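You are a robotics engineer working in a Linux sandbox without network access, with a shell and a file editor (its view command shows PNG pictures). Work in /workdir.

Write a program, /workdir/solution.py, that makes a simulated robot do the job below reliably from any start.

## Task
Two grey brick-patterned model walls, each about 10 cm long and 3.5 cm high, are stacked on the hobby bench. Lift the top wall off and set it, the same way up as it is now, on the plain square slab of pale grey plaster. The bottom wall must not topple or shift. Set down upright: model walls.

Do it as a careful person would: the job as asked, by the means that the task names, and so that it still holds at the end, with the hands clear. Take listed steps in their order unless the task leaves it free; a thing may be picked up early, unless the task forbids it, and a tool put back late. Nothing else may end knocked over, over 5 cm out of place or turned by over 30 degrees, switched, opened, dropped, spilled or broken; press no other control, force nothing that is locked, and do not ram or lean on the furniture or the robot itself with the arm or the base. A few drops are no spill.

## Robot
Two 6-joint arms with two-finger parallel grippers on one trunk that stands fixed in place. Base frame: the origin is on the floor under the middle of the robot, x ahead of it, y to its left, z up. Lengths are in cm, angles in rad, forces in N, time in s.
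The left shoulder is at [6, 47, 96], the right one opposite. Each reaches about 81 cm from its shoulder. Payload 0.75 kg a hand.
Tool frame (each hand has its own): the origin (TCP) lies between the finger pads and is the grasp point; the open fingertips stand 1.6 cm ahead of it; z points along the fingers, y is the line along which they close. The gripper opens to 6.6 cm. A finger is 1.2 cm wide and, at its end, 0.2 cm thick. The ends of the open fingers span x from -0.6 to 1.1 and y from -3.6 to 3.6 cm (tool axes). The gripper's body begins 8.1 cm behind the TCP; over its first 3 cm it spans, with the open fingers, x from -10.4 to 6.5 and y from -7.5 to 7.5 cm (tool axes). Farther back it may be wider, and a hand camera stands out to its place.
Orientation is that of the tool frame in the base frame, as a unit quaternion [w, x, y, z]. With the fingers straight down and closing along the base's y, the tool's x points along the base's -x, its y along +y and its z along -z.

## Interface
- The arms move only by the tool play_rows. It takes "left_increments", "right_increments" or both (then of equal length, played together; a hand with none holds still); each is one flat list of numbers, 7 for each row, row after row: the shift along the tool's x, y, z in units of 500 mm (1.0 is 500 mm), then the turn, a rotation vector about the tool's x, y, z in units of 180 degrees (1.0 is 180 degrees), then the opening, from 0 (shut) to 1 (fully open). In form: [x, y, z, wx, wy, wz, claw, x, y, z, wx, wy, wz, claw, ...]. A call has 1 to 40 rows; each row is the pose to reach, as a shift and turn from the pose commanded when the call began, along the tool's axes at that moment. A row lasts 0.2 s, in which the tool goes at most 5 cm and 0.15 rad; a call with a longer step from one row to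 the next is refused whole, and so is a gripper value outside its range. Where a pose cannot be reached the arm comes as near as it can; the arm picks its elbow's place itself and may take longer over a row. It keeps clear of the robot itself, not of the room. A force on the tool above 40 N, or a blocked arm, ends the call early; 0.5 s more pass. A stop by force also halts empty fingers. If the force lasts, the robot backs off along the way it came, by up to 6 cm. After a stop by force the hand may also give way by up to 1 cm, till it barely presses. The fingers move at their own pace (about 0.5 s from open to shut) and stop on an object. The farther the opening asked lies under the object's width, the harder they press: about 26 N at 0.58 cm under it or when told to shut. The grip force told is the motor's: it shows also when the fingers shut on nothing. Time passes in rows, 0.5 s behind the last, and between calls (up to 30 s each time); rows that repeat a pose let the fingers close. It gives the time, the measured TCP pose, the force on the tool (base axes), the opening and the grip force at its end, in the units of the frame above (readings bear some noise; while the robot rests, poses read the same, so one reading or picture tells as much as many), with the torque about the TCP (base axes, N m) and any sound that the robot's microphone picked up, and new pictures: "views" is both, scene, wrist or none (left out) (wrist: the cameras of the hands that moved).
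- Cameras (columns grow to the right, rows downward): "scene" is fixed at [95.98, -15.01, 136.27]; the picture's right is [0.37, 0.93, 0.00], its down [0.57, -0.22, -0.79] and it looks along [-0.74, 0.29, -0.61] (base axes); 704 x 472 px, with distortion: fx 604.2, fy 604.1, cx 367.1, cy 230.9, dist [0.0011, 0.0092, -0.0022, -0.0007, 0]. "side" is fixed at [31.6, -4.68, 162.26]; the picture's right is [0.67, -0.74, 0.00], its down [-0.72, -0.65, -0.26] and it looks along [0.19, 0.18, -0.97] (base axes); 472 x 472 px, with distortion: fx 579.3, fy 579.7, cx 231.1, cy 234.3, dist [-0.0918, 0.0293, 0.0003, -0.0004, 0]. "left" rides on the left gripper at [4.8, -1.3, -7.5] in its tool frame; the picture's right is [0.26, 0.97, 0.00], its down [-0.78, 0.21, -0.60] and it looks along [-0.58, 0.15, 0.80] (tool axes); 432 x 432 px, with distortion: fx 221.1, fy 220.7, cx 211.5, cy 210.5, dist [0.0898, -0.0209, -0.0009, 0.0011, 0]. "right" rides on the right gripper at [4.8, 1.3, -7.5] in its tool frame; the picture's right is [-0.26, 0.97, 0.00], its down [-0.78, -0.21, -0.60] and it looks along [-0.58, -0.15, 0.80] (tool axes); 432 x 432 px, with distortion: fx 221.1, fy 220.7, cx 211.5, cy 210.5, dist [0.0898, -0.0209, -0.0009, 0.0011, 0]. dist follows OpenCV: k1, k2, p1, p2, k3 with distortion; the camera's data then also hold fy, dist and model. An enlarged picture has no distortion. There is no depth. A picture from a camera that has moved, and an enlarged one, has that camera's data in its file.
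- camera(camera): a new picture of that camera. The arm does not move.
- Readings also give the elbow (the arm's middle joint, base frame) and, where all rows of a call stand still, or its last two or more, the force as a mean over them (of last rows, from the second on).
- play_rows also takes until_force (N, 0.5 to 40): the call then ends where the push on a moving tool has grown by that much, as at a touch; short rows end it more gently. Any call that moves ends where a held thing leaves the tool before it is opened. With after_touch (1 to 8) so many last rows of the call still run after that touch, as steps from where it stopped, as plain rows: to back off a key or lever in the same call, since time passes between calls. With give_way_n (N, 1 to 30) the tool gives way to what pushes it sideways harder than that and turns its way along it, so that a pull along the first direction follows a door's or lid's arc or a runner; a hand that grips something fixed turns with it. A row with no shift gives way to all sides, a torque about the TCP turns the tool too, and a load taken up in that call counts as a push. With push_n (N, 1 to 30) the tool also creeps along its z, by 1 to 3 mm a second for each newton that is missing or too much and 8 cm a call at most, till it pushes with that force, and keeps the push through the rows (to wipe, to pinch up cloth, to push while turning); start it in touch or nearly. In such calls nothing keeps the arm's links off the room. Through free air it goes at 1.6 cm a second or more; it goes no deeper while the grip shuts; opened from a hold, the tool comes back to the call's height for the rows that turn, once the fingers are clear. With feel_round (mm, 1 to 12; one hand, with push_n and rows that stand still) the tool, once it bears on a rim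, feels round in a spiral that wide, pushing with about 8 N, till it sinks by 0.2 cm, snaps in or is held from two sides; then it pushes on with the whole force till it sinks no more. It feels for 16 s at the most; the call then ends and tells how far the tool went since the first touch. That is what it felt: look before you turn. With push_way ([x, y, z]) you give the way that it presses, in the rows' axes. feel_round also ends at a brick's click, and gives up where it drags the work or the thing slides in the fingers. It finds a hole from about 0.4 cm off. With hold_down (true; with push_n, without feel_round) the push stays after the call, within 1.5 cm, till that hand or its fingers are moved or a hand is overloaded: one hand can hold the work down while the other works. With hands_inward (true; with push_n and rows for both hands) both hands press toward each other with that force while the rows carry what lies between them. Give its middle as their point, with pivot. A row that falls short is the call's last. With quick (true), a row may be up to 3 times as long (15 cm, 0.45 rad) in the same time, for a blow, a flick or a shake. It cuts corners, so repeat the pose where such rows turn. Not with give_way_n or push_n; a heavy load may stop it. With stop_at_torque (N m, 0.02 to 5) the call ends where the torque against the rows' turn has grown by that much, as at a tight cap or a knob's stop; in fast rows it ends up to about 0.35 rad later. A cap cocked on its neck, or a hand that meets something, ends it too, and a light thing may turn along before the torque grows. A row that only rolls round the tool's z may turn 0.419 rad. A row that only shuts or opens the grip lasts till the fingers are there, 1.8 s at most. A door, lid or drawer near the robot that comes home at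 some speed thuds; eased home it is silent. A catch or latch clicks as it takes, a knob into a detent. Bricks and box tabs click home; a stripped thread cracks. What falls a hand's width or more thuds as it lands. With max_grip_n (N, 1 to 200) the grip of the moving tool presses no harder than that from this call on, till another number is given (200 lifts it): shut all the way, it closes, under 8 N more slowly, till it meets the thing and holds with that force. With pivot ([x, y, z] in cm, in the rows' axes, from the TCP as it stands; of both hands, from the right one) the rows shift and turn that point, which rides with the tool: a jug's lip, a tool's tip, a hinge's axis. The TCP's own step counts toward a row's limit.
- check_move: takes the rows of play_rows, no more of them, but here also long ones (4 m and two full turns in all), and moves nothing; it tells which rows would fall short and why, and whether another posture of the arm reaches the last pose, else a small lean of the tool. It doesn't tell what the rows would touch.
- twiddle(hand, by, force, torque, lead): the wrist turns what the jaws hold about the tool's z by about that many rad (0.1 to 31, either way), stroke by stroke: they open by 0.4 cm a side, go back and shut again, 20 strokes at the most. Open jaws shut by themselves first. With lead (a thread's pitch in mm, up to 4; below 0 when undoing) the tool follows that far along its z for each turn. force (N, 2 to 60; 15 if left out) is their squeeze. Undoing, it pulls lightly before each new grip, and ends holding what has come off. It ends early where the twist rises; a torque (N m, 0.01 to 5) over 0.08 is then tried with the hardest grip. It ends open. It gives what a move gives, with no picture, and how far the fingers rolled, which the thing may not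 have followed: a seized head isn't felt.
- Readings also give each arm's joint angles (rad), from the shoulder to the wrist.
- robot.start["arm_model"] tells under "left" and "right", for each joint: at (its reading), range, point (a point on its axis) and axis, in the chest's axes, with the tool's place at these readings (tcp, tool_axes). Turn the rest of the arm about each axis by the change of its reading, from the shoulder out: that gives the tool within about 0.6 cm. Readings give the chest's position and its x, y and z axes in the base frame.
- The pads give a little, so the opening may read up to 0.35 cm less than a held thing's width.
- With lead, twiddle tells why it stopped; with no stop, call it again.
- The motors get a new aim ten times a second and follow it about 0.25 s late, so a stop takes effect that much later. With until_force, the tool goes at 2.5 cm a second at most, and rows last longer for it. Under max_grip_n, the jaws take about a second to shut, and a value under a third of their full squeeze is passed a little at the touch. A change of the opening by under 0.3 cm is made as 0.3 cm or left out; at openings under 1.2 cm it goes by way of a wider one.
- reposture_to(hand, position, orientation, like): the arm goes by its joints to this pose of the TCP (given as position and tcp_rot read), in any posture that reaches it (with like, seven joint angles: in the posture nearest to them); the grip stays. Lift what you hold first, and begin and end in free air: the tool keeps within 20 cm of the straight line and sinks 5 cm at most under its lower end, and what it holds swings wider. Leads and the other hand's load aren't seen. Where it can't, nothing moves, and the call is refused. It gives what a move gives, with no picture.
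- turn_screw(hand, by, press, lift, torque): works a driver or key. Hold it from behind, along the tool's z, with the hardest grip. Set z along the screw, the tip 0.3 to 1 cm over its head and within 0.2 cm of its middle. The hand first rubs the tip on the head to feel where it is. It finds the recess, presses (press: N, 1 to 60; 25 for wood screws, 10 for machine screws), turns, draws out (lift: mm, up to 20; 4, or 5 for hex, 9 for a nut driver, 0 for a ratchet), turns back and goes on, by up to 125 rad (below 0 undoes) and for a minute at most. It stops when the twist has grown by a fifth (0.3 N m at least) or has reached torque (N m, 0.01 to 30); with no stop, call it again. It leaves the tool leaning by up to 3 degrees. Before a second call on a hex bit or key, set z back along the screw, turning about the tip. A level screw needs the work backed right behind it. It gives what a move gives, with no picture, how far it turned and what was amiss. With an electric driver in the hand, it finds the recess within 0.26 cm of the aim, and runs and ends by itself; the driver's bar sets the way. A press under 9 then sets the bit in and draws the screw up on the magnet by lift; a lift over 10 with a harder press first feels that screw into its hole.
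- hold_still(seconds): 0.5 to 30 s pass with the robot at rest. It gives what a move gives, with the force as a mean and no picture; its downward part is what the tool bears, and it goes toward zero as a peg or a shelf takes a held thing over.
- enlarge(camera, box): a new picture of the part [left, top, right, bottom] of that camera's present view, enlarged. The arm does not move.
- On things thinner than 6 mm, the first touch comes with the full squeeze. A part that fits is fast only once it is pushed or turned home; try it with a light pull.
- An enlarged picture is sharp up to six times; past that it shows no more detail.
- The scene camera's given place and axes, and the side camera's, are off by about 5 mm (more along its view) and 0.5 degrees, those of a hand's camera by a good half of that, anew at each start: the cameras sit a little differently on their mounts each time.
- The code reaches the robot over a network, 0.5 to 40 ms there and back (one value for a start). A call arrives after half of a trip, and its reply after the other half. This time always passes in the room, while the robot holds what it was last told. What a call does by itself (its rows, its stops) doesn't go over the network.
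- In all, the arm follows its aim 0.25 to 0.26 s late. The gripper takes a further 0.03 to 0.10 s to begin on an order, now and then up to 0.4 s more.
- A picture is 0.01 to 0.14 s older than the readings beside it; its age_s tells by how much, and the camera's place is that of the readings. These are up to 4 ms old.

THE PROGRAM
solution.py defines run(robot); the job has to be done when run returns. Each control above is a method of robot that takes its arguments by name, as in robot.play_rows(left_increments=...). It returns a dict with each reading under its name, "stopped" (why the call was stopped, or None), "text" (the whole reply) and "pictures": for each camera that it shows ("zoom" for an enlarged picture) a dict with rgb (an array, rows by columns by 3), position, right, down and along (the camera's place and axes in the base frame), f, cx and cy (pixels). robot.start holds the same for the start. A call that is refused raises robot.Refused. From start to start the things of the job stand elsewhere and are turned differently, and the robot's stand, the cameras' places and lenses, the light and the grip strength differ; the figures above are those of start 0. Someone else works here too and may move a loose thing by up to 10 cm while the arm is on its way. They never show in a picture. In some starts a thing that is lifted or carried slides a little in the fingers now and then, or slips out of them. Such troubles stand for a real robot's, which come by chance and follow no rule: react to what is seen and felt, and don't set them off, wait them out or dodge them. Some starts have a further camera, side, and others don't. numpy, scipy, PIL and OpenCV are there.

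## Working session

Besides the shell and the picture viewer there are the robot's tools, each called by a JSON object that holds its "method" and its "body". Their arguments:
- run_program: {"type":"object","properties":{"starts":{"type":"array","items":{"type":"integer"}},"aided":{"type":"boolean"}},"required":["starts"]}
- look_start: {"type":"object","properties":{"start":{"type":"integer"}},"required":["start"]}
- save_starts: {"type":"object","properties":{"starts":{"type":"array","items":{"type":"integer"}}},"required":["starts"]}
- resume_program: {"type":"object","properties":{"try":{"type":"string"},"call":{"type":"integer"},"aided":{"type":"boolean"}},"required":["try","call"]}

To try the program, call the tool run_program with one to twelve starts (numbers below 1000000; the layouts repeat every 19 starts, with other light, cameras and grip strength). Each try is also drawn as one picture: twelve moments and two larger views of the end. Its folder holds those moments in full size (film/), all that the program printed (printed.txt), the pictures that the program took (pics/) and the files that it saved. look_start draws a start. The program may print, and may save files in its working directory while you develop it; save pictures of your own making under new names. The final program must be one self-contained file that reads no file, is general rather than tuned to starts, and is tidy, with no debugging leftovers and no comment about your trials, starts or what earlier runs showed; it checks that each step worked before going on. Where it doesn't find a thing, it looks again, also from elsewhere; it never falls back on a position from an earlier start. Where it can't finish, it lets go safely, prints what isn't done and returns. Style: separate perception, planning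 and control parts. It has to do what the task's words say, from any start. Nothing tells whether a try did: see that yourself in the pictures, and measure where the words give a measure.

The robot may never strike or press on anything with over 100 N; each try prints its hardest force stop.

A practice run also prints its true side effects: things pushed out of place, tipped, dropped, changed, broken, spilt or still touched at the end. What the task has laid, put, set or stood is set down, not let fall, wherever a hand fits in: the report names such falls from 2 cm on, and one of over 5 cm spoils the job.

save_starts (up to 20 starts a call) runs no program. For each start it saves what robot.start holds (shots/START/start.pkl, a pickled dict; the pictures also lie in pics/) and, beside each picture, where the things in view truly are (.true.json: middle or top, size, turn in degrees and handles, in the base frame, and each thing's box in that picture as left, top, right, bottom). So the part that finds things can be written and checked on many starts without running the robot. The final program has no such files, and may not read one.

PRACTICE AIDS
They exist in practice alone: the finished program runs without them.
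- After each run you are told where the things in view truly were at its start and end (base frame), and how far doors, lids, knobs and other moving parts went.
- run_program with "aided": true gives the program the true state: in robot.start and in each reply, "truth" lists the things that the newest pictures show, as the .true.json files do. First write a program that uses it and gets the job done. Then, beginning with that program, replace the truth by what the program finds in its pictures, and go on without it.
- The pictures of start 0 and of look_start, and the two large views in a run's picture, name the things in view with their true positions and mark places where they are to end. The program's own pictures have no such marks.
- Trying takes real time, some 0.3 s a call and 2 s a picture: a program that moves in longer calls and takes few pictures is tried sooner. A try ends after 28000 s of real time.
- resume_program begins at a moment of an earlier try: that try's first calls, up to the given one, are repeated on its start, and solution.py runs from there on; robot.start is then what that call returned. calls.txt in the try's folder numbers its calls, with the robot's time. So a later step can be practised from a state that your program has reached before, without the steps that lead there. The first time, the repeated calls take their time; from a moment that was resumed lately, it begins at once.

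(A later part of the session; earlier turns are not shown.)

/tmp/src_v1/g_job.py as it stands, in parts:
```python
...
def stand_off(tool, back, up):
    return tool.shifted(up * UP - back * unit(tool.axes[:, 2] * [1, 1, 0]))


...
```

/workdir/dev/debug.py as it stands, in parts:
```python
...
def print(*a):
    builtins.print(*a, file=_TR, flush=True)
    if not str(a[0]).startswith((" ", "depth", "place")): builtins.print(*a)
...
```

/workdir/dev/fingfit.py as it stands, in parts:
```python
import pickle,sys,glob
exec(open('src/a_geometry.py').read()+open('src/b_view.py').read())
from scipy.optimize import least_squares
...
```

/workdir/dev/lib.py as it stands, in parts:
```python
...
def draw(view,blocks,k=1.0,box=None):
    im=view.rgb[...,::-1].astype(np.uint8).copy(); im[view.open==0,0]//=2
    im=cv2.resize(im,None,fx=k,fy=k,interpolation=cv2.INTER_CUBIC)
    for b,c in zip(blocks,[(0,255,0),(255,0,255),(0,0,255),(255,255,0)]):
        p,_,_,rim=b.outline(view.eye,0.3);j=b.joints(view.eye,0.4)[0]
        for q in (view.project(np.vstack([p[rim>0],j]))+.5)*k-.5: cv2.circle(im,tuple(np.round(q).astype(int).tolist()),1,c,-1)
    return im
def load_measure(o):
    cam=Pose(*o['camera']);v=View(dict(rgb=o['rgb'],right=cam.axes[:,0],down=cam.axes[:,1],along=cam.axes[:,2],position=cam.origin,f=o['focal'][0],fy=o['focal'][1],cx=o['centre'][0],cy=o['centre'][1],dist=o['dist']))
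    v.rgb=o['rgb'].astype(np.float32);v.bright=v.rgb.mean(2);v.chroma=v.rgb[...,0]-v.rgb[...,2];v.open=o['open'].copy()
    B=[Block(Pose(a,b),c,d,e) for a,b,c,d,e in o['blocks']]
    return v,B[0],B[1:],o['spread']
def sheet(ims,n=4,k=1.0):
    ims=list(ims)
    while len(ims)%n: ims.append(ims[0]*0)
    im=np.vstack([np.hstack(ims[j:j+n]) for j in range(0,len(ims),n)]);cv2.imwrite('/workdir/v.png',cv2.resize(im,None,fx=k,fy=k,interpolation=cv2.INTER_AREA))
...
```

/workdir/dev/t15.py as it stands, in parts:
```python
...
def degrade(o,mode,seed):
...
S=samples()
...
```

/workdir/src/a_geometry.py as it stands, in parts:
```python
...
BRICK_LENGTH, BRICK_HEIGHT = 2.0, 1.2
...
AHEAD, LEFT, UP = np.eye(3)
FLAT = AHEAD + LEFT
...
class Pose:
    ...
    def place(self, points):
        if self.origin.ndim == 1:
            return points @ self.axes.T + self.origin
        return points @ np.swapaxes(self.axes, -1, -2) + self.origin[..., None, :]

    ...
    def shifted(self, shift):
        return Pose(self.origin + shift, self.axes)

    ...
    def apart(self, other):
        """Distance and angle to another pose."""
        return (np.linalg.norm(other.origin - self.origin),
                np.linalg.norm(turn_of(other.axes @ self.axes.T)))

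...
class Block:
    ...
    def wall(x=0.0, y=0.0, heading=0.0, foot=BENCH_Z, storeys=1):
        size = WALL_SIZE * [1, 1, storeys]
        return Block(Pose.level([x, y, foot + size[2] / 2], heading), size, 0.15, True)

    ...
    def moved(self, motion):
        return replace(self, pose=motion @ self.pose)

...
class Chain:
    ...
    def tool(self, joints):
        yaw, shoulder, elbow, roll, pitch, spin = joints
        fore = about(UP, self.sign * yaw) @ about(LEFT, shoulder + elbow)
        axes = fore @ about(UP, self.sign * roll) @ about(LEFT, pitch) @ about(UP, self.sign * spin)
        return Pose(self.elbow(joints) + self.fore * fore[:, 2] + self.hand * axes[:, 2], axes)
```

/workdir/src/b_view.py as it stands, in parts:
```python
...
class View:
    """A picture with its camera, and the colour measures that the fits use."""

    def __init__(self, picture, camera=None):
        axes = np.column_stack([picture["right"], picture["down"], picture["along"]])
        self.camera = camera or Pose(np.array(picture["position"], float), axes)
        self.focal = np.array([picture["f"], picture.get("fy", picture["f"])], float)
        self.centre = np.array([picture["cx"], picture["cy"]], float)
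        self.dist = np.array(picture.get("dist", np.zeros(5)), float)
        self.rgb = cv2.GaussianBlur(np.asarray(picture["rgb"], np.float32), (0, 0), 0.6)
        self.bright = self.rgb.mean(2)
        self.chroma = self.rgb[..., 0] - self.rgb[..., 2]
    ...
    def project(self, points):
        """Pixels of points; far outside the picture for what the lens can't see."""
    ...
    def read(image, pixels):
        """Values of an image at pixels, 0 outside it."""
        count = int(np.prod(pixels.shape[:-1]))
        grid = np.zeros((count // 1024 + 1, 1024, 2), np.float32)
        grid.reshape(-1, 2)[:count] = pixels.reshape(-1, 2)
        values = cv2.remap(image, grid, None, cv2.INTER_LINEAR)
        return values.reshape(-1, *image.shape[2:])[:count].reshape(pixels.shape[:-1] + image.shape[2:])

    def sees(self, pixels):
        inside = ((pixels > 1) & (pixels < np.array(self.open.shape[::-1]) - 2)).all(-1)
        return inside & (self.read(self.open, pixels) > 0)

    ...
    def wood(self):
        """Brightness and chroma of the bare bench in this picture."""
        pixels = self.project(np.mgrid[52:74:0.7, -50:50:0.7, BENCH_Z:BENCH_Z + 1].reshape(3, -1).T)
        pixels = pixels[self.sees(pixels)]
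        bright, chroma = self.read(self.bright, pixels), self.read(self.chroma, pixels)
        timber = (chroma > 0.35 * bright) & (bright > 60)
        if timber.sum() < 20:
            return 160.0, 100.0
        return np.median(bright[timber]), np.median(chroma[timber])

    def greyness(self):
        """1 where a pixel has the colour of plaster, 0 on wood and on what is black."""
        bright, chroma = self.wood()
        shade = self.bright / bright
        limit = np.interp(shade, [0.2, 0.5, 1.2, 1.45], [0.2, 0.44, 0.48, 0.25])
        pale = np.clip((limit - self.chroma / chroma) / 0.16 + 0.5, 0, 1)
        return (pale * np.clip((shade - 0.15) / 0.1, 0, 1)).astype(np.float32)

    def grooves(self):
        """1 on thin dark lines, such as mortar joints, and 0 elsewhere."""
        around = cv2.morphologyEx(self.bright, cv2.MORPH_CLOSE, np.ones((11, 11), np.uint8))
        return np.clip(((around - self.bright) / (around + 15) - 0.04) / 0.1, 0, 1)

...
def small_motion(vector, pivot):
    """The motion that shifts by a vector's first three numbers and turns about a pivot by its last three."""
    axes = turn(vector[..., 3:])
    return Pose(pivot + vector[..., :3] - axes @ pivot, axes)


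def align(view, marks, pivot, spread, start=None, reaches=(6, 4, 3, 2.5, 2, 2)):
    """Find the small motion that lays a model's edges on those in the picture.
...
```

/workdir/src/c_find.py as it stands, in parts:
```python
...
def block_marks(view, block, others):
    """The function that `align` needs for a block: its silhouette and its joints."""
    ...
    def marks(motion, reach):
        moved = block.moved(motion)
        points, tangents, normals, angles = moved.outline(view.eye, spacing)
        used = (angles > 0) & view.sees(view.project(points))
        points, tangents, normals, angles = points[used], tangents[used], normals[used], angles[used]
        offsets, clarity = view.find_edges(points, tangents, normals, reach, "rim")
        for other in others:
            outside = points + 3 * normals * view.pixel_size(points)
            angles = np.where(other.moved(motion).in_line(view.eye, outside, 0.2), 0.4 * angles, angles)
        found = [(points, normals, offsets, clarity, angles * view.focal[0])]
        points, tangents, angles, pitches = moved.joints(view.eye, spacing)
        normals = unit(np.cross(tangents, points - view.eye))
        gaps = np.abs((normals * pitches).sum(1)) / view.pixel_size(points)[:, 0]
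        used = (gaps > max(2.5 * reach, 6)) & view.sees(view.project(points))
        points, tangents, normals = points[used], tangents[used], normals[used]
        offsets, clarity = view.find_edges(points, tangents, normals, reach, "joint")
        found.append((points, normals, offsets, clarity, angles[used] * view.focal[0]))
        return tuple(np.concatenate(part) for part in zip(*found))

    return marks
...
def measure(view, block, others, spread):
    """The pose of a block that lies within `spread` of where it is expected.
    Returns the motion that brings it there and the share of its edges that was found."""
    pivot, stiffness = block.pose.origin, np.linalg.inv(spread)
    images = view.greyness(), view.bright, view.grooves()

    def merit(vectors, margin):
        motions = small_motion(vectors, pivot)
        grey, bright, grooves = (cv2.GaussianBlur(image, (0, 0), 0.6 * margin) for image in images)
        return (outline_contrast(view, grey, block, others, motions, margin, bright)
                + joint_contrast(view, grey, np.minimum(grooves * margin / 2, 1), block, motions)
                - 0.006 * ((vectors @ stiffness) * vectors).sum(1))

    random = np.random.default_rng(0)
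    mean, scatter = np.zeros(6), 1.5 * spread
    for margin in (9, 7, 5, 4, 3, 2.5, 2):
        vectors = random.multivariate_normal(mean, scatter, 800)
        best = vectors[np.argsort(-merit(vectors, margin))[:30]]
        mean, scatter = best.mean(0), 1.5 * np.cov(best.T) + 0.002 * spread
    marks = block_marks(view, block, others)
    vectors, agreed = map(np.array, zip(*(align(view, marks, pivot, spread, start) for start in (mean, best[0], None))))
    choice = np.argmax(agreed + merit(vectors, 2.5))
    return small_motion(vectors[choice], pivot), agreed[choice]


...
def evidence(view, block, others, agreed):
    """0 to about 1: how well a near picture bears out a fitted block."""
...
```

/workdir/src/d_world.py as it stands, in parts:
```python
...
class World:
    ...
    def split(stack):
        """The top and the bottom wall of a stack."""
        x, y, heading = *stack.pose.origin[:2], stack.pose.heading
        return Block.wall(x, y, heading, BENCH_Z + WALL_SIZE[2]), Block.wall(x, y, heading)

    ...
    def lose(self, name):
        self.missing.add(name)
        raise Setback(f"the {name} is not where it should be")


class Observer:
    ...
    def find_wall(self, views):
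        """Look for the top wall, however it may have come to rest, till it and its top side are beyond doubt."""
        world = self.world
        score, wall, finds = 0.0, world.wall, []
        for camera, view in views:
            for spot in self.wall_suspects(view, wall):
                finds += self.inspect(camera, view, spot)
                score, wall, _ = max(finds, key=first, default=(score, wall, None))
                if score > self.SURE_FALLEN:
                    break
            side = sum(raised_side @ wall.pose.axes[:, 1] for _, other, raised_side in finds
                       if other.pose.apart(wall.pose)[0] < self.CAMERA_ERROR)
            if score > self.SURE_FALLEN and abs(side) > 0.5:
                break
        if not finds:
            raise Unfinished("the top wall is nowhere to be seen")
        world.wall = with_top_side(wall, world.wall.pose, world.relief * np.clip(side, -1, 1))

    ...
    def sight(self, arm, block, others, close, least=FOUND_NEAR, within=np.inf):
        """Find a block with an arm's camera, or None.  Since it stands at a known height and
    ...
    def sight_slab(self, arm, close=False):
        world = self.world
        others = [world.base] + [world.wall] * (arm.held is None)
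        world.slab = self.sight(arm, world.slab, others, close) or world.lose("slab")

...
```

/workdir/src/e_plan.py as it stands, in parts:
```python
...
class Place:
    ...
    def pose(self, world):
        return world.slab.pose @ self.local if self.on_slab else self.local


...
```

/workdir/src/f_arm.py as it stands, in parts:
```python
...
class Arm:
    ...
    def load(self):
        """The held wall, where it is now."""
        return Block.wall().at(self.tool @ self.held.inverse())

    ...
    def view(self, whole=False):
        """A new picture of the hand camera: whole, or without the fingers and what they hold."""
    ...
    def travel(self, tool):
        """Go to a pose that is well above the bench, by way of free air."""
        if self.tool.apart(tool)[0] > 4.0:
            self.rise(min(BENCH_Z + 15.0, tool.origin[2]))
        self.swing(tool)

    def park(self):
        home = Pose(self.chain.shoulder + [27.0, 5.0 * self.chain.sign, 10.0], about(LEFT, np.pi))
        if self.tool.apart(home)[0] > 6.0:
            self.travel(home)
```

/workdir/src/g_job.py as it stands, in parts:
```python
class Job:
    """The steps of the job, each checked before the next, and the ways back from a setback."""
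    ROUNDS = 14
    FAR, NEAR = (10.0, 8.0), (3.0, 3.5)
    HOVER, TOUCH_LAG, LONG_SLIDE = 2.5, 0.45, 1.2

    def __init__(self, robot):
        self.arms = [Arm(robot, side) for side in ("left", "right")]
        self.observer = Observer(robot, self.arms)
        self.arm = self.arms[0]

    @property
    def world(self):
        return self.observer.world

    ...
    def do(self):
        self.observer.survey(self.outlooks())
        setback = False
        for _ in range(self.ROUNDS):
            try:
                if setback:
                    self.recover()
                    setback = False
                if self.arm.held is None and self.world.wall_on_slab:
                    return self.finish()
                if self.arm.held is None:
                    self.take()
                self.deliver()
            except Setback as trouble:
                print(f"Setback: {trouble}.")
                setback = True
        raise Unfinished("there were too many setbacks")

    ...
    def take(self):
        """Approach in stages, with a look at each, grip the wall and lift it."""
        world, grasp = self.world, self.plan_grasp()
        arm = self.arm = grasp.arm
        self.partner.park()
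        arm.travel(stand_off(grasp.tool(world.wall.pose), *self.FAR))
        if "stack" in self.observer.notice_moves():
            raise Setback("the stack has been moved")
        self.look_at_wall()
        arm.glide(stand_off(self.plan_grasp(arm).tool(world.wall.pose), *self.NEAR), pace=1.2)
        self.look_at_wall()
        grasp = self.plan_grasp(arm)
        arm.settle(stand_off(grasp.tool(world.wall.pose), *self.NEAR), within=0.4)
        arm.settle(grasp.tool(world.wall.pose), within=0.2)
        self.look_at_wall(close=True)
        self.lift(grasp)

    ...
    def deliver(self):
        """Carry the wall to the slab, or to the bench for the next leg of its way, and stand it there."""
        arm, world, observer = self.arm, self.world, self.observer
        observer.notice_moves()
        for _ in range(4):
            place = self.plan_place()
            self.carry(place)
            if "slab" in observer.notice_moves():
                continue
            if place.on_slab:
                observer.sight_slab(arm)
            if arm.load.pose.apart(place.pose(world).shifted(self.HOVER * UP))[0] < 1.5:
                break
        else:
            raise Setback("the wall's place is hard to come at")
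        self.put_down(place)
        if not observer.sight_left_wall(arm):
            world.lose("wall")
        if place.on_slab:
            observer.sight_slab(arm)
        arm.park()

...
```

```bash
cd /workdir && cp -r src /tmp/src_before_glare && python3 - <<'E'
from dev.ed import sub
sub('src/b_view.py','''        pixels = pixels[self.sees(pixels)]
        bright, chroma = self.read(self.bright, pixels), self.read(self.chroma, pixels)
        timber = (chroma > 0.35 * bright) & (bright > 60)
        if timber.sum() < 20:
            return 160.0, 100.0
        return np.median(bright[timber]), np.median(chroma[timber])
''','''        colours = self.read(self.rgb, pixels[self.sees(pixels)])
        bright, chroma, blue = colours.mean(1), colours[:, 0] - colours[:, 2], colours[:, 2]
        timber = (chroma > 0.35 * bright) & (bright > 60) | (colours[:, 0] > self.BURNT)
        if timber.sum() < 20:
            return 160.0, 100.0
        bright, chroma, blue = (np.median(values[timber]) for values in (bright, chroma, blue))
        return max(bright, 1.33 * blue), max(chroma, 0.62 * blue)
''')
sub('src/b_view.py','''        """Brightness and chroma of the bare bench in this picture."""''','''        """Brightness and chroma of the bare bench.  Where the picture is burnt out, its blue still tells them."""''')
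sub('src/b_view.py','''        return (pale * np.clip(''','''        white = np.clip((self.rgb[..., 2] - min(bright, 225)) / 20, 0, 1)
        pale = np.where(self.rgb[..., 0] > self.BURNT, np.minimum(pale, white), pale)
        return (pale * np.clip(''')
sub('src/b_view.py','''the colour measures that the fits use."""
''','''the colour measures that the fits use."""
    BURNT = 248
''')
sub('src/b_view.py','''    def grooves(self):''','''    def blank(self, pixels):
        """Whether the picture is burnt white all round these pixels, so that it can show no edge there."""
        return self.read(cv2.erode(self.rgb[..., 2], np.ones((5, 5), np.uint8)), pixels) > self.BURNT - 15

    def grooves(self):''')
sub('src/c_find.py','''        return tuple(np.concatenate(part) for part in zip(*found))
''','''        points, normals, offsets, clarity, lengths = (np.concatenate(part) for part in zip(*found))
        return points, normals, offsets, clarity, np.where(view.blank(view.project(points)), 0.2, 1.0) * lengths
''')
sub('src/g_job.py','''            if arm.load.pose.apart(place.pose(world).shifted(self.HOVER * UP))[0] < 1.5:''','''            if np.linalg.norm((arm.load.pose.origin - place.pose(world).origin) * FLAT) < 1.5:''')
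E
cat > dev/t18.py <<'E'
exec(open('/workdir/dev/lib.py').read())
L=[o for o in pickle.load(open('/workdir/runs/021_start100/log.pkl','rb')) if o['kind']=='measure' and o['focal'][0]<300]
for o in L[:24]:
    v,b,others,sp=load_measure(o);m,ag=measure(v,b,others,sp);f=b.moved(m)
    print(o['n'],'%.2f -> %.2f ev %.2f'%(o['agreed'],ag,evidence(v,f,others,ag)),f.pose.origin,np.round(v.wood()))
E
python3 dev/t18.py; python3 dev/t15.py
```

```text
3 0.64 -> 0.70 ev 0.75 [66.82 14.82 83.36] [297. 138.]
4 0.65 -> 0.71 ev 0.75 [66.79 14.86 83.4 ] [297. 138.]
5 0.31 -> 0.36 ev 0.50 [71.84  2.94 83.87] [297. 138.]
6 0.49 -> 0.70 ev 0.75 [66.97 14.59 83.11] [297. 138.]
7 0.44 -> 0.44 ev 0.57 [69.21  8.86 82.54] [297. 138.]
10 0.68 -> 0.69 ev 0.75 [66.83 14.82 83.27] [285. 133.]
11 0.68 -> 0.70 ev 0.76 [66.84 14.78 83.24] [285. 133.]
12 0.40 -> 0.42 ev 0.54 [69.86  4.23 80.59] [285. 133.]
13 0.47 -> 0.62 ev 0.71 [67.07 14.33 82.8 ] [285. 133.]
14 0.20 -> 0.21 ev 0.33 [71.82 24.32 83.97] [285. 133.]
15 0.71 -> 0.72 ev 0.75 [67.21 15.1  83.63] [295. 137.]
16 0.72 -> 0.74 ev 0.76 [67.21 15.1  83.63] [295. 137.]
17 0.26 -> 0.36 ev 0.40 [71.28 18.98 84.75] [295. 137.]
18 0.47 -> 0.45 ev 0.51 [72.3  10.46 83.28] [295. 137.]
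20 0.73 -> 0.73 ev 0.78 [67.11 15.18 83.63] [259. 121.]
21 0.75 -> 0.75 ev 0.80 [67.13 15.15 83.6 ] [259. 121.]
22 0.49 -> 0.46 ev 0.62 [68.61 11.41 81.16] [259. 121.]
23 0.47 -> 0.42 ev 0.60 [70.14  5.22 80.95] [259. 121.]
24 0.72 -> 0.72 ev 0.78 [67.06 15.28 83.71] [259. 121.]
25 0.63 -> 0.66 ev 0.72 [67.12 15.14 83.64] [315. 147.]
26 0.28 -> 0.33 ev 0.52 [71.46  4.78 83.17] [315. 147.]
27 0.40 -> 0.67 ev 0.73 [67.14 15.12 83.62] [315. 147.]
28 0.61 -> 0.65 ev 0.72 [67.12 15.14 83.65] [315. 147.]
30 0.70 -> 0.73 ev 0.77 [66.9  15.01 83.57] [287. 134.]
time 0.38
close-slab   | none n27 err 0.01 good-rej  0 bad-acc  0 bad-rej  0 | glare n27 err 0.02 good-rej  0 bad-acc  0 bad-rej  0 | bright n27 err 0.03 good-rej  0 bad-acc  0 bad-rej  0 | blur n27 err 0.01 good-rej  0 bad-acc  0 bad-rej  0
close-stack  | none n21 err 0.01 good-rej  0 bad-acc  0 bad-rej  0 | glare n21 err 0.03 good-rej  2 bad-acc  0 bad-rej  0 | bright n21 err 0.04 good-rej  4 bad-acc  0 bad-rej  0 | blur n21 err 0.02 good-rej  0 bad-acc  0 bad-rej  0
close-wall   | none n10 err 0.01 good-rej  0 bad-acc  0 bad-rej  0 | glare n10 err 0.04 good-rej  0 bad-acc  0 bad-rej  0 | bright n10 err 0.05 good-rej  0 bad-acc  0 bad-rej  0 | blur n10 err 0.01 good-rej  0 bad-acc  0 bad-rej  0
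far-slab     | none n40 err 0.04 good-rej  0 bad-acc  3 bad-rej  0 | glare n40 err 0.05 good-rej  0 bad-acc  2 bad-rej  0 | bright n40 err 0.08 good-rej  0 bad-acc  3 bad-rej  1 | blur n40 err 0.05 good-rej  0 bad-acc  2 bad-rej  0
far-stack    | none n40 err 0.01 good-rej  0 bad-acc  0 bad-rej  0 | glare n40 err 0.03 good-rej  0 bad-acc  0 bad-rej  0 | bright n40 err 0.09 good-rej  2 bad-acc  0 bad-rej  0 | blur n40 err 0.02 good-rej  0 bad-acc  0 bad-rej  0
far-wall     | none n40 err 0.13 good-rej  0 bad-acc  1 bad-rej  0 | glare n40 err 0.13 good-rej  0 bad-acc  2 bad-rej  0 | bright n40 err 0.29 good-rej  0 bad-acc  6 bad-rej  0 | blur n40 err 0.20 good-rej  1 bad-acc  6 bad-rej  0
hold-wall    | none n40 err 0.03 good-rej  0 bad-acc  1 bad-rej  0 | glare n40 err 0.06 good-rej  0 bad-acc  1 bad-rej  3 | bright n40 err 0.05 good-rej  0 bad-acc  1 bad-rej  3 | blur n40 err 0.03 good-rej  0 bad-acc  0 bad-rej  0
```

```bash
cd /workdir && diff -r /tmp/src_before_glare src; python3 - <<'E'
import pickle,numpy as np
R=pickle.load(open('/tmp/t15.pkl','rb'))
for r in R:
    t=r['type'];good=r['err'][0]<(.9 if 'slab' in t else .55);acc=(r['ag']>.5) if t[0]=='h' else r['ev']>.65
    if not(good and acc): print(r['mode'],t,r['name'],r['i'],'err %.2f %.1fdeg ag %.2f ev %.2f'%(r['err'][0],np.degrees(r['err'][1]),r['ag'],r['ev']))
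E
```

```text
diff -r /tmp/src_before_glare/b_view.py src/b_view.py
6a7
>     BURNT = 248
58c59
<         """Brightness and chroma of the bare bench in this picture."""
---
>         """Brightness and chroma of the bare bench.  Where the picture is burnt out, its blue still tells them."""
60,62c61,63
<         pixels = pixels[self.sees(pixels)]
<         bright, chroma = self.read(self.bright, pixels), self.read(self.chroma, pixels)
<         timber = (chroma > 0.35 * bright) & (bright > 60)
---
>         colours = self.read(self.rgb, pixels[self.sees(pixels)])
>         bright, chroma, blue = colours.mean(1), colours[:, 0] - colours[:, 2], colours[:, 2]
>         timber = (chroma > 0.35 * bright) & (bright > 60) | (colours[:, 0] > self.BURNT)
65c66,67
<         return np.median(bright[timber]), np.median(chroma[timber])
---
>         bright, chroma, blue = (np.median(values[timber]) for values in (bright, chroma, blue))
>         return max(bright, 1.33 * blue), max(chroma, 0.62 * blue)
72a75,76
>         white = np.clip((self.rgb[..., 2] - min(bright, 225)) / 20, 0, 1)
>         pale = np.where(self.rgb[..., 0] > self.BURNT, np.minimum(pale, white), pale)
73a78,81
> 
>     def blank(self, pixels):
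>         """Whether the picture is burnt white all round these pixels, so that it can show no edge there."""
>         return self.read(cv2.erode(self.rgb[..., 2], np.ones((5, 5), np.uint8)), pixels) > self.BURNT - 15
diff -r /tmp/src_before_glare/c_find.py src/c_find.py
90c90,91
<         return tuple(np.concatenate(part) for part in zip(*found))
---
>         points, normals, offsets, clarity, lengths = (np.concatenate(part) for part in zip(*found))
>         return points, normals, offsets, clarity, np.where(view.blank(view.project(points)), 0.2, 1.0) * lengths
diff -r /tmp/src_before_glare/g_job.py src/g_job.py
113c113
<             if arm.load.pose.apart(place.pose(world).shifted(self.HOVER * UP))[0] < 1.5:
---
>             if np.linalg.norm((arm.load.pose.origin - place.pose(world).origin) * FLAT) < 1.5:
none hold-wall 021_107#11 77 err 0.64 6.4deg ag 0.67 ev 0.62
none far-wall 020_5#15 108 err 0.68 1.7deg ag 0.90 ev 0.88
none far-slab 021_111#38 131 err 1.15 2.5deg ag 0.95 ev 0.93
none far-slab 021_107#24 138 err 1.71 2.9deg ag 0.74 ev 0.81
none far-slab 021_104#35 152 err 1.07 2.5deg ag 0.92 ev 0.95
glare hold-wall 020_4#19 42 err 3.94 12.8deg ag 0.43 ev 0.60
glare hold-wall 021_103#14 45 err 1.31 14.2deg ag 0.36 ev 0.34
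glare hold-wall 021_104#16 76 err 2.98 6.3deg ag 0.46 ev 0.53
glare hold-wall 021_107#11 77 err 0.66 6.4deg ag 0.74 ev 0.68
glare far-wall 020_8#28 94 err 0.69 1.6deg ag 0.98 ev 1.00
glare far-wall 020_5#15 108 err 0.78 2.0deg ag 0.75 ev 0.79
glare far-slab 021_107#24 138 err 1.20 1.4deg ag 0.97 ev 0.95
glare far-slab 013_54#40 144 err 1.01 1.8deg ag 0.99 ev 1.03
glare close-stack 021_109#13 190 err 0.05 0.5deg ag 0.94 ev 0.40
glare close-stack 013_71#11 193 err 0.02 0.3deg ag 0.93 ev 0.43
bright+blur far-stack 020_11#3 9 err 0.06 0.6deg ag 0.81 ev 0.64
bright+blur far-stack 013_65#1 38 err 0.02 0.5deg ag 0.85 ev 0.64
bright+blur hold-wall 021_105#15 54 err 2.54 10.9deg ag 0.37 ev 0.50
bright+blur hold-wall 021_107#17 65 err 0.61 7.0deg ag 0.26 ev 0.39
bright+blur hold-wall 021_104#15 75 err 2.99 7.8deg ag 0.51 ev 0.62
bright+blur hold-wall 021_104#16 76 err 3.08 6.2deg ag 0.43 ev 0.47
bright+blur far-wall 013_63#35 80 err 1.04 3.6deg ag 0.43 ev 0.67
bright+blur far-wall 021_103#30 85 err 0.80 0.7deg ag 0.60 ev 0.71
bright+blur far-wall 020_12#19 86 err 0.58 1.1deg ag 0.74 ev 0.84
bright+blur far-wall 020_8#28 94 err 0.55 1.4deg ag 0.85 ev 0.94
bright+blur far-wall 020_18#28 106 err 0.56 2.0deg ag 0.77 ev 0.85
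bright+blur far-wall 020_5#15 108 err 0.81 2.3deg ag 0.83 ev 0.84
bright+blur far-slab 021_109#18 143 err 1.62 0.9deg ag 0.45 ev 0.56
bright+blur far-slab 013_54#40 144 err 1.12 2.2deg ag 0.98 ev 1.01
bright+blur far-slab 021_104#35 152 err 1.08 2.4deg ag 0.96 ev 0.96
bright+blur far-slab 021_108#16 155 err 0.94 2.3deg ag 0.87 ev 0.76
bright+blur close-stack 013_64#11 189 err 0.02 0.3deg ag 0.94 ev 0.54
bright+blur close-stack 021_109#13 190 err 0.04 0.4deg ag 0.93 ev 0.47
bright+blur close-stack 013_71#11 193 err 0.01 0.2deg ag 0.94 ev 0.47
bright+blur close-stack 020_3#13 206 err 0.08 0.5deg ag 0.80 ev 0.63
blur far-wall 013_63#35 80 err 1.41 5.0deg ag 0.51 ev 0.72
blur far-wall 021_103#30 85 err 0.66 1.5deg ag 0.50 ev 0.65
blur far-wall 013_61#30 90 err 0.04 0.9deg ag 0.45 ev 0.65
blur far-wall 013_64#16 91 err 0.61 1.3deg ag 0.81 ev 0.93
blur far-wall 021_107#19 100 err 0.55 2.4deg ag 0.72 ev 0.83
blur far-wall 020_18#28 106 err 0.67 2.1deg ag 0.77 ev 0.88
blur far-wall 020_5#15 108 err 0.71 1.8deg ag 0.90 ev 0.88
blur far-slab 021_111#38 131 err 1.13 2.3deg ag 0.93 ev 0.92
blur far-slab 021_107#24 138 err 1.00 1.9deg ag 0.91 ev 0.91
```

```bash
cd /workdir && cat > dev/t19.py <<'E'
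import sys
args=sys.argv[1:];sys.argv=sys.argv[:1]
exec(open('/workdir/dev/t15.py').read().split("if __name__")[0])
ims=[]
for a in args:
    i,mode=a.split(':');i=int(i);v,g,others,sp,true=degrade(S[i],mode,i)
    m,ag=measure(v,g,others,sp);f=g.moved(m);print(a,S[i]['name'],np.round(v.wood()),'ag %.2f ev %.2f'%(ag,evidence(v,f,others,ag)),true.pose.apart(f.pose))
    ims+=[draw(v,[true,f]),cv2.cvtColor((v.greyness()*255).astype(np.uint8),cv2.COLOR_GRAY2BGR)]
sheet(ims,4,1.0)
E
python3 dev/t19.py 190:glare 193:bright+blur 9:bright+blur 42:glare 75:bright+blur 80:blur
```

```text
190:glare 021_109#13 [80. 37.] ag 0.94 ev 0.40 (np.float64(0.04742694479515322), np.float64(0.008068130124349862))
193:bright+blur 013_71#11 [65. 31.] ag 0.94 ev 0.47 (np.float64(0.010989229564440128), np.float64(0.0036491448570470323))
9:bright+blur 020_11#3 [227. 106.] ag 0.81 ev 0.64 (np.float64(0.06110525416570671), np.float64(0.010807178337064382))
42:glare 020_4#19 [73. 37.] ag 0.43 ev 0.60 (np.float64(3.938062852729123), np.float64(0.22271505934652544))
75:bright+blur 021_104#15 [85. 40.] ag 0.51 ev 0.62 (np.float64(2.994113281609527), np.float64(0.13672879388385625))
80:blur 013_63#35 [197. 111.] ag 0.51 ev 0.72 (np.float64(1.4119715612060584), np.float64(0.0871221878313394))
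```

View /workdir/v.png

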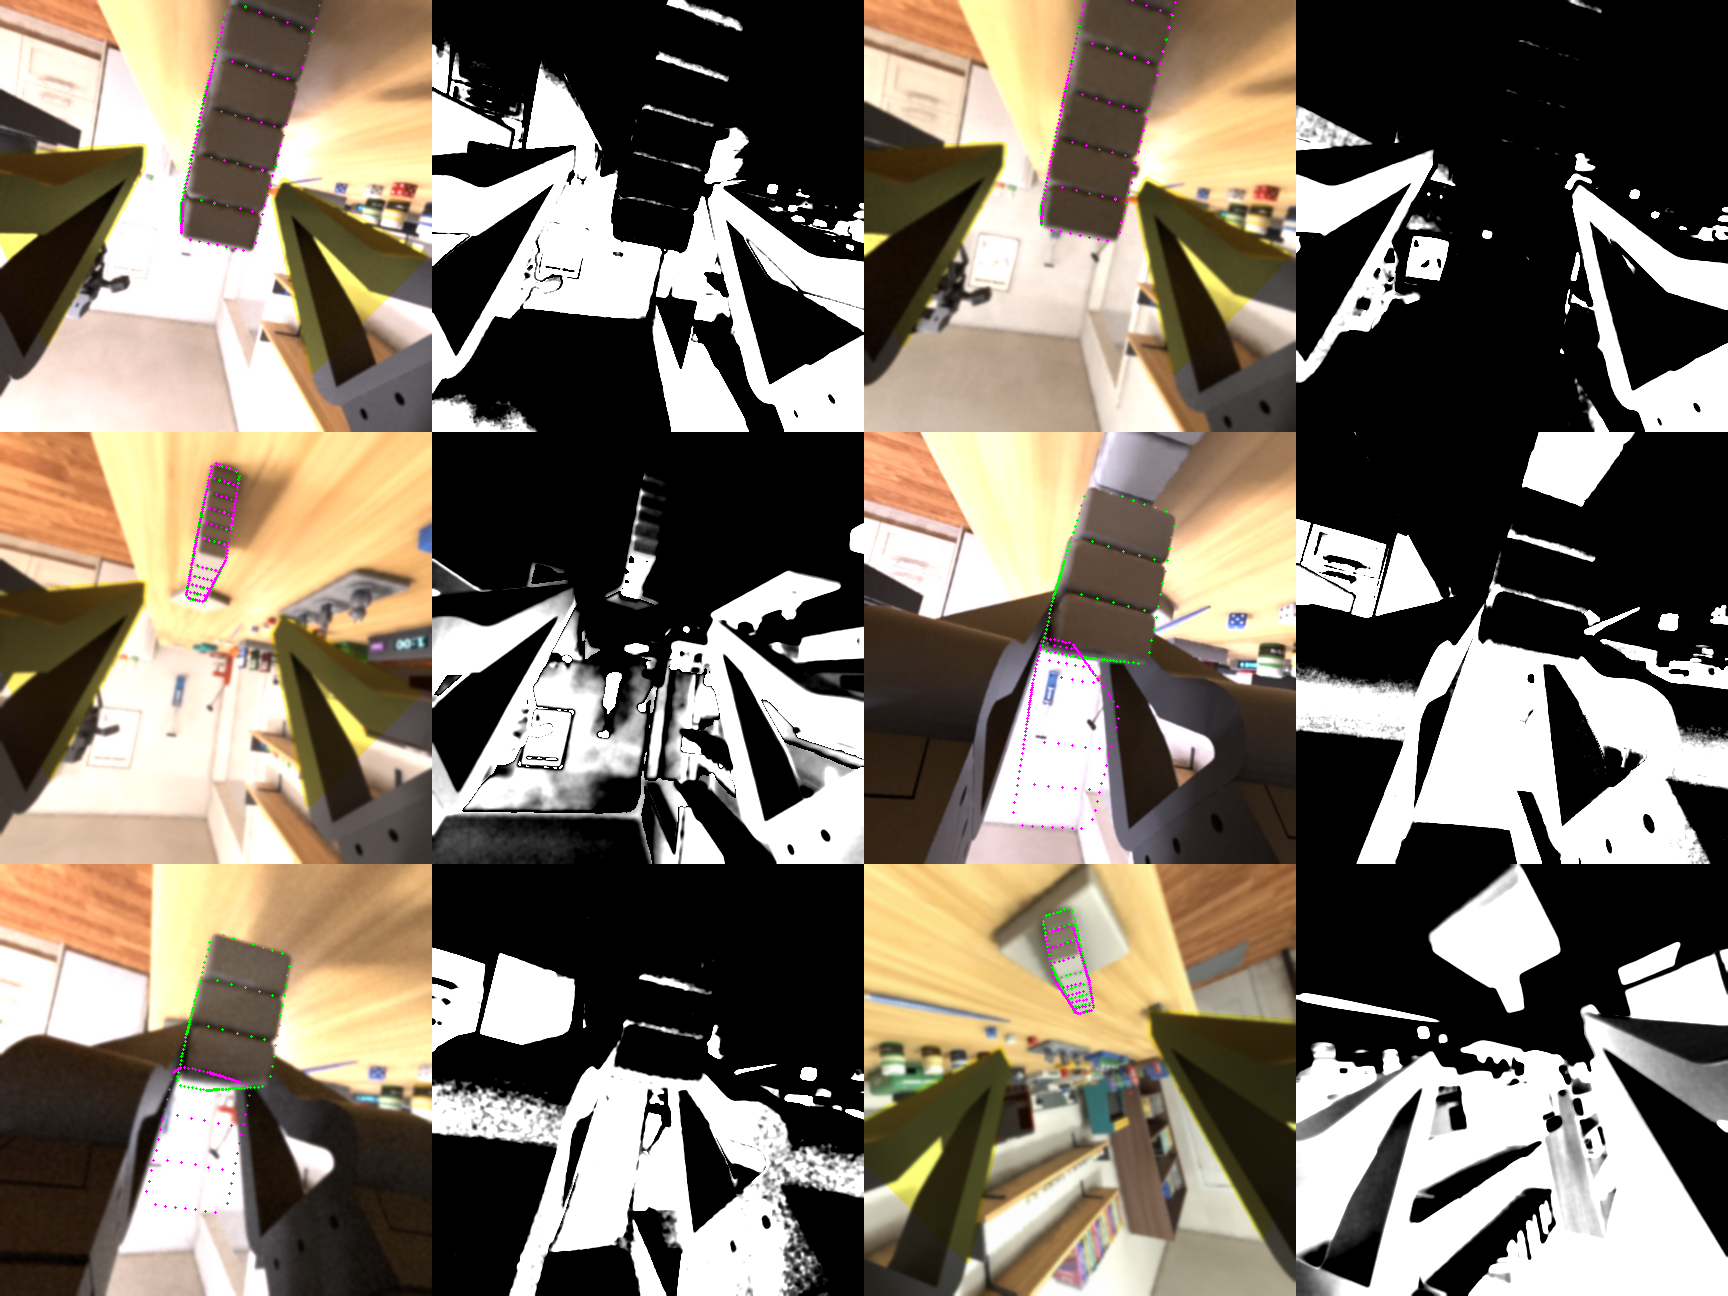

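```bash
cd /workdir && python3 - <<'E'
from dev.ed import sub
sub('src/b_view.py','''        bright, chroma, blue = (np.median(values[timber]) for values in (bright, chroma, blue))
''','''        lit = timber & (bright > 0.6 * np.percentile(bright[timber], 93))
        bright, chroma, blue = (np.median(values[lit]) for values in (bright, chroma, blue))
''')
sub('src/c_find.py','''    random = np.random.default_rng(0)
    mean, scatter = np.zeros(6), 1.5 * spread
    for margin in (9, 7, 5, 4, 3, 2.5, 2):
        vectors = random.multivariate_normal(mean, scatter, 800)
        best = vectors[np.argsort(-merit(vectors, margin))[:30]]
        mean, scatter = best.mean(0), 1.5 * np.cov(best.T) + 0.002 * spread
    marks = block_marks(view, block, others)
    vectors, agreed = map(np.array, zip(*(align(view, marks, pivot, spread, start) for start in (mean, best[0], None))))
    choice = np.argmax(agreed + merit(vectors, 2.5))
    return small_motion(vectors[choice], pivot), agreed[choice]
''','''    def refined(start):
        vector, agreed = align(view, marks, pivot, spread, start)
        return agreed + merit(vector[None], 2.5)[0], vector, agreed

    random = np.random.default_rng(0)
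    mean, scatter = np.zeros(6), 1.5 * spread
    for margin in (9, 7, 5, 4, 3, 2.5, 2):
        vectors = random.multivariate_normal(mean, scatter, 800)
        best = vectors[np.argsort(-merit(vectors, margin))[:30]]
        mean, scatter = best.mean(0), 1.5 * np.cov(best.T) + 0.002 * spread
    found = max(map(refined, (mean, best[0], None)), key=first)
    if block.bricks and found[2] < 0.85:
        upward = np.append(block.pose.axes[:, 2], np.zeros(3))
        course = BRICK_HEIGHT * spread @ upward / max(upward @ spread @ upward, 0.01)
        found = max(found, *(refined(found[1] + share * course) for share in (-1, -0.5, 0.5, 1)), key=first)
    return small_motion(found[1], pivot), found[2]
''')
sub('src/c_find.py','''    images = view.greyness(), view.bright, view.grooves()
''','''    images, marks = (view.greyness(), view.bright, view.grooves()), block_marks(view, block, others)
''')
E
cat > dev/t20.py <<'E'
import pickle,numpy as np
R=pickle.load(open('/tmp/t15.pkl','rb'))
for r in R:
    t=r['type'];good=r['err'][0]<(1.3 if 'slab' in t else .8);acc=(r['ag']>.5) if t[0]=='h' else r['ev']>.65
    if not(good and acc): print(r['mode'],t,r['name'],r['i'],'err %.2f %.1fdeg ag %.2f ev %.2f'%(r['err'][0],np.degrees(r['err'][1]),r['ag'],r['ev']))
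E
python3 dev/t15.py none glare bright+blur blur dark; python3 dev/t20.py
```

```text
time 0.36
close-slab   | none n27 err 0.01 good-rej  0 bad-acc  0 bad-rej  0 | glare n27 err 0.02 good-rej  0 bad-acc  0 bad-rej  0 | bright n27 err 0.03 good-rej  0 bad-acc  0 bad-rej  0 | blur n27 err 0.01 good-rej  0 bad-acc  0 bad-rej  0 | dark n27 err 0.01 good-rej  0 bad-acc  0 bad-rej  0
close-stack  | none n21 err 0.01 good-rej  0 bad-acc  0 bad-rej  0 | glare n21 err 0.03 good-rej  0 bad-acc  0 bad-rej  0 | bright n21 err 0.04 good-rej  0 bad-acc  0 bad-rej  0 | blur n21 err 0.02 good-rej  0 bad-acc  0 bad-rej  0 | dark n21 err 0.01 good-rej  0 bad-acc  0 bad-rej  0
close-wall   | none n10 err 0.01 good-rej  0 bad-acc  0 bad-rej  0 | glare n10 err 0.04 good-rej  0 bad-acc  0 bad-rej  0 | bright n10 err 0.05 good-rej  0 bad-acc  0 bad-rej  0 | blur n10 err 0.01 good-rej  0 bad-acc  0 bad-rej  0 | dark n10 err 0.01 good-rej  0 bad-acc  0 bad-rej  0
far-slab     | none n40 err 0.04 good-rej  0 bad-acc  3 bad-rej  0 | glare n40 err 0.05 good-rej  0 bad-acc  2 bad-rej  0 | bright n40 err 0.08 good-rej  0 bad-acc  3 bad-rej  1 | blur n40 err 0.05 good-rej  0 bad-acc  2 bad-rej  0 | dark n40 err 0.03 good-rej  0 bad-acc  3 bad-rej  0
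far-stack    | none n40 err 0.01 good-rej  0 bad-acc  0 bad-rej  0 | glare n40 err 0.03 good-rej  0 bad-acc  0 bad-rej  0 | bright n40 err 0.10 good-rej  0 bad-acc  0 bad-rej  0 | blur n40 err 0.02 good-rej  0 bad-acc  0 bad-rej  0 | dark n40 err 0.01 good-rej  0 bad-acc  0 bad-rej  0
far-wall     | none n40 err 0.13 good-rej  0 bad-acc  1 bad-rej  0 | glare n40 err 0.13 good-rej  0 bad-acc  2 bad-rej  0 | bright n40 err 0.25 good-rej  0 bad-acc  5 bad-rej  0 | blur n40 err 0.20 good-rej  0 bad-acc  4 bad-rej  1 | dark n40 err 0.14 good-rej  0 bad-acc  2 bad-rej  0
hold-wall    | none n40 err 0.03 good-rej  0 bad-acc  0 bad-rej  0 | glare n40 err 0.05 good-rej  0 bad-acc  1 bad-rej  0 | bright n40 err 0.05 good-rej  0 bad-acc  0 bad-rej  0 | blur n40 err 0.03 good-rej  0 bad-acc  0 bad-rej  0 | dark n40 err 0.04 good-rej  0 bad-acc  0 bad-rej  0
none far-slab 021_107#24 138 err 1.71 2.9deg ag 0.74 ev 0.81
bright+blur far-wall 021_103#30 85 err 0.80 0.7deg ag 0.60 ev 0.71
bright+blur far-wall 020_5#15 108 err 0.81 2.3deg ag 0.84 ev 0.84
bright+blur far-slab 021_109#18 143 err 1.62 0.9deg ag 0.46 ev 0.56
blur far-wall 021_103#30 85 err 0.67 1.4deg ag 0.48 ev 0.64
dark far-slab 021_109#30 148 err 1.57 3.4deg ag 0.88 ev 0.89
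```

```bash
cd /workdir && python3 - <<'E'
from dev.ed import sub
sub('src/g_job.py','''        if place.on_slab:
            observer.sight_slab(arm)
        arm.park()
''','''        if place.on_slab:
            world.slab = observer.sight(arm, world.slab, [world.base, world.wall], False) or world.slab
        arm.park()
''')
sub('src/d_world.py','''        world = self.world
        others = [world.base] + [world.wall] * (arm.held is None)
        world.slab = self.sight(arm, world.slab, others, close) or world.lose("slab")
''','''        world = self.world
        world.slab = self.sight(arm, world.slab, [world.base], close) or world.lose("slab")
''')
sub('src/g_job.py','''        arm.travel(stand_off(grasp.tool(world.wall.pose), *self.FAR))
''','''        arm.travel(stand_off(grasp.tool(world.wall.pose), *self.FAR[self.setbacks % len(self.FAR)]))
''')
sub('src/g_job.py','''    FAR, NEAR = (10.0, 8.0), (3.0, 3.5)
''','''    FAR, NEAR = [(10.0, 8.0), (8.0, 10.0), (12.0, 7.0)], (3.0, 3.5)
''')
sub('src/g_job.py','''        self.arm = self.arms[0]
''','''        self.arm = self.arms[0]
        self.setbacks = 0
''')
sub('src/g_job.py','''                setback = True
''','''                setback, self.setbacks = True, self.setbacks + 1
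''')
E
./build.sh && python3 dev/t13.py 2>&1 | tail -5; ls dev
```

```text
colours.py
debug.py
drop.py
ed.py
explore1.py
explore2.py
explore3.py
explore4.py
fing0.py
fingfit.py
gather.py
head.py
kin.py
leads.py
lib.py
noise.py
plot2.py
reach.py
relief.py
sheet.py
show_search.py
solution_013.py
src_013
src_018
t1.py
t10.py
t11.py
t12.py
t13.py
t14.py
t15.py
t16.py
t17.py
t18.py
t19.py
t2.py
t20.py
t3.py
t4.py
t5.py
t6.py
t7.py
t8.pkl
t8.py
t9.py
test_chain.py
test_hand.py
test_map.py
test_plan.py
test_search.py
when.py
```

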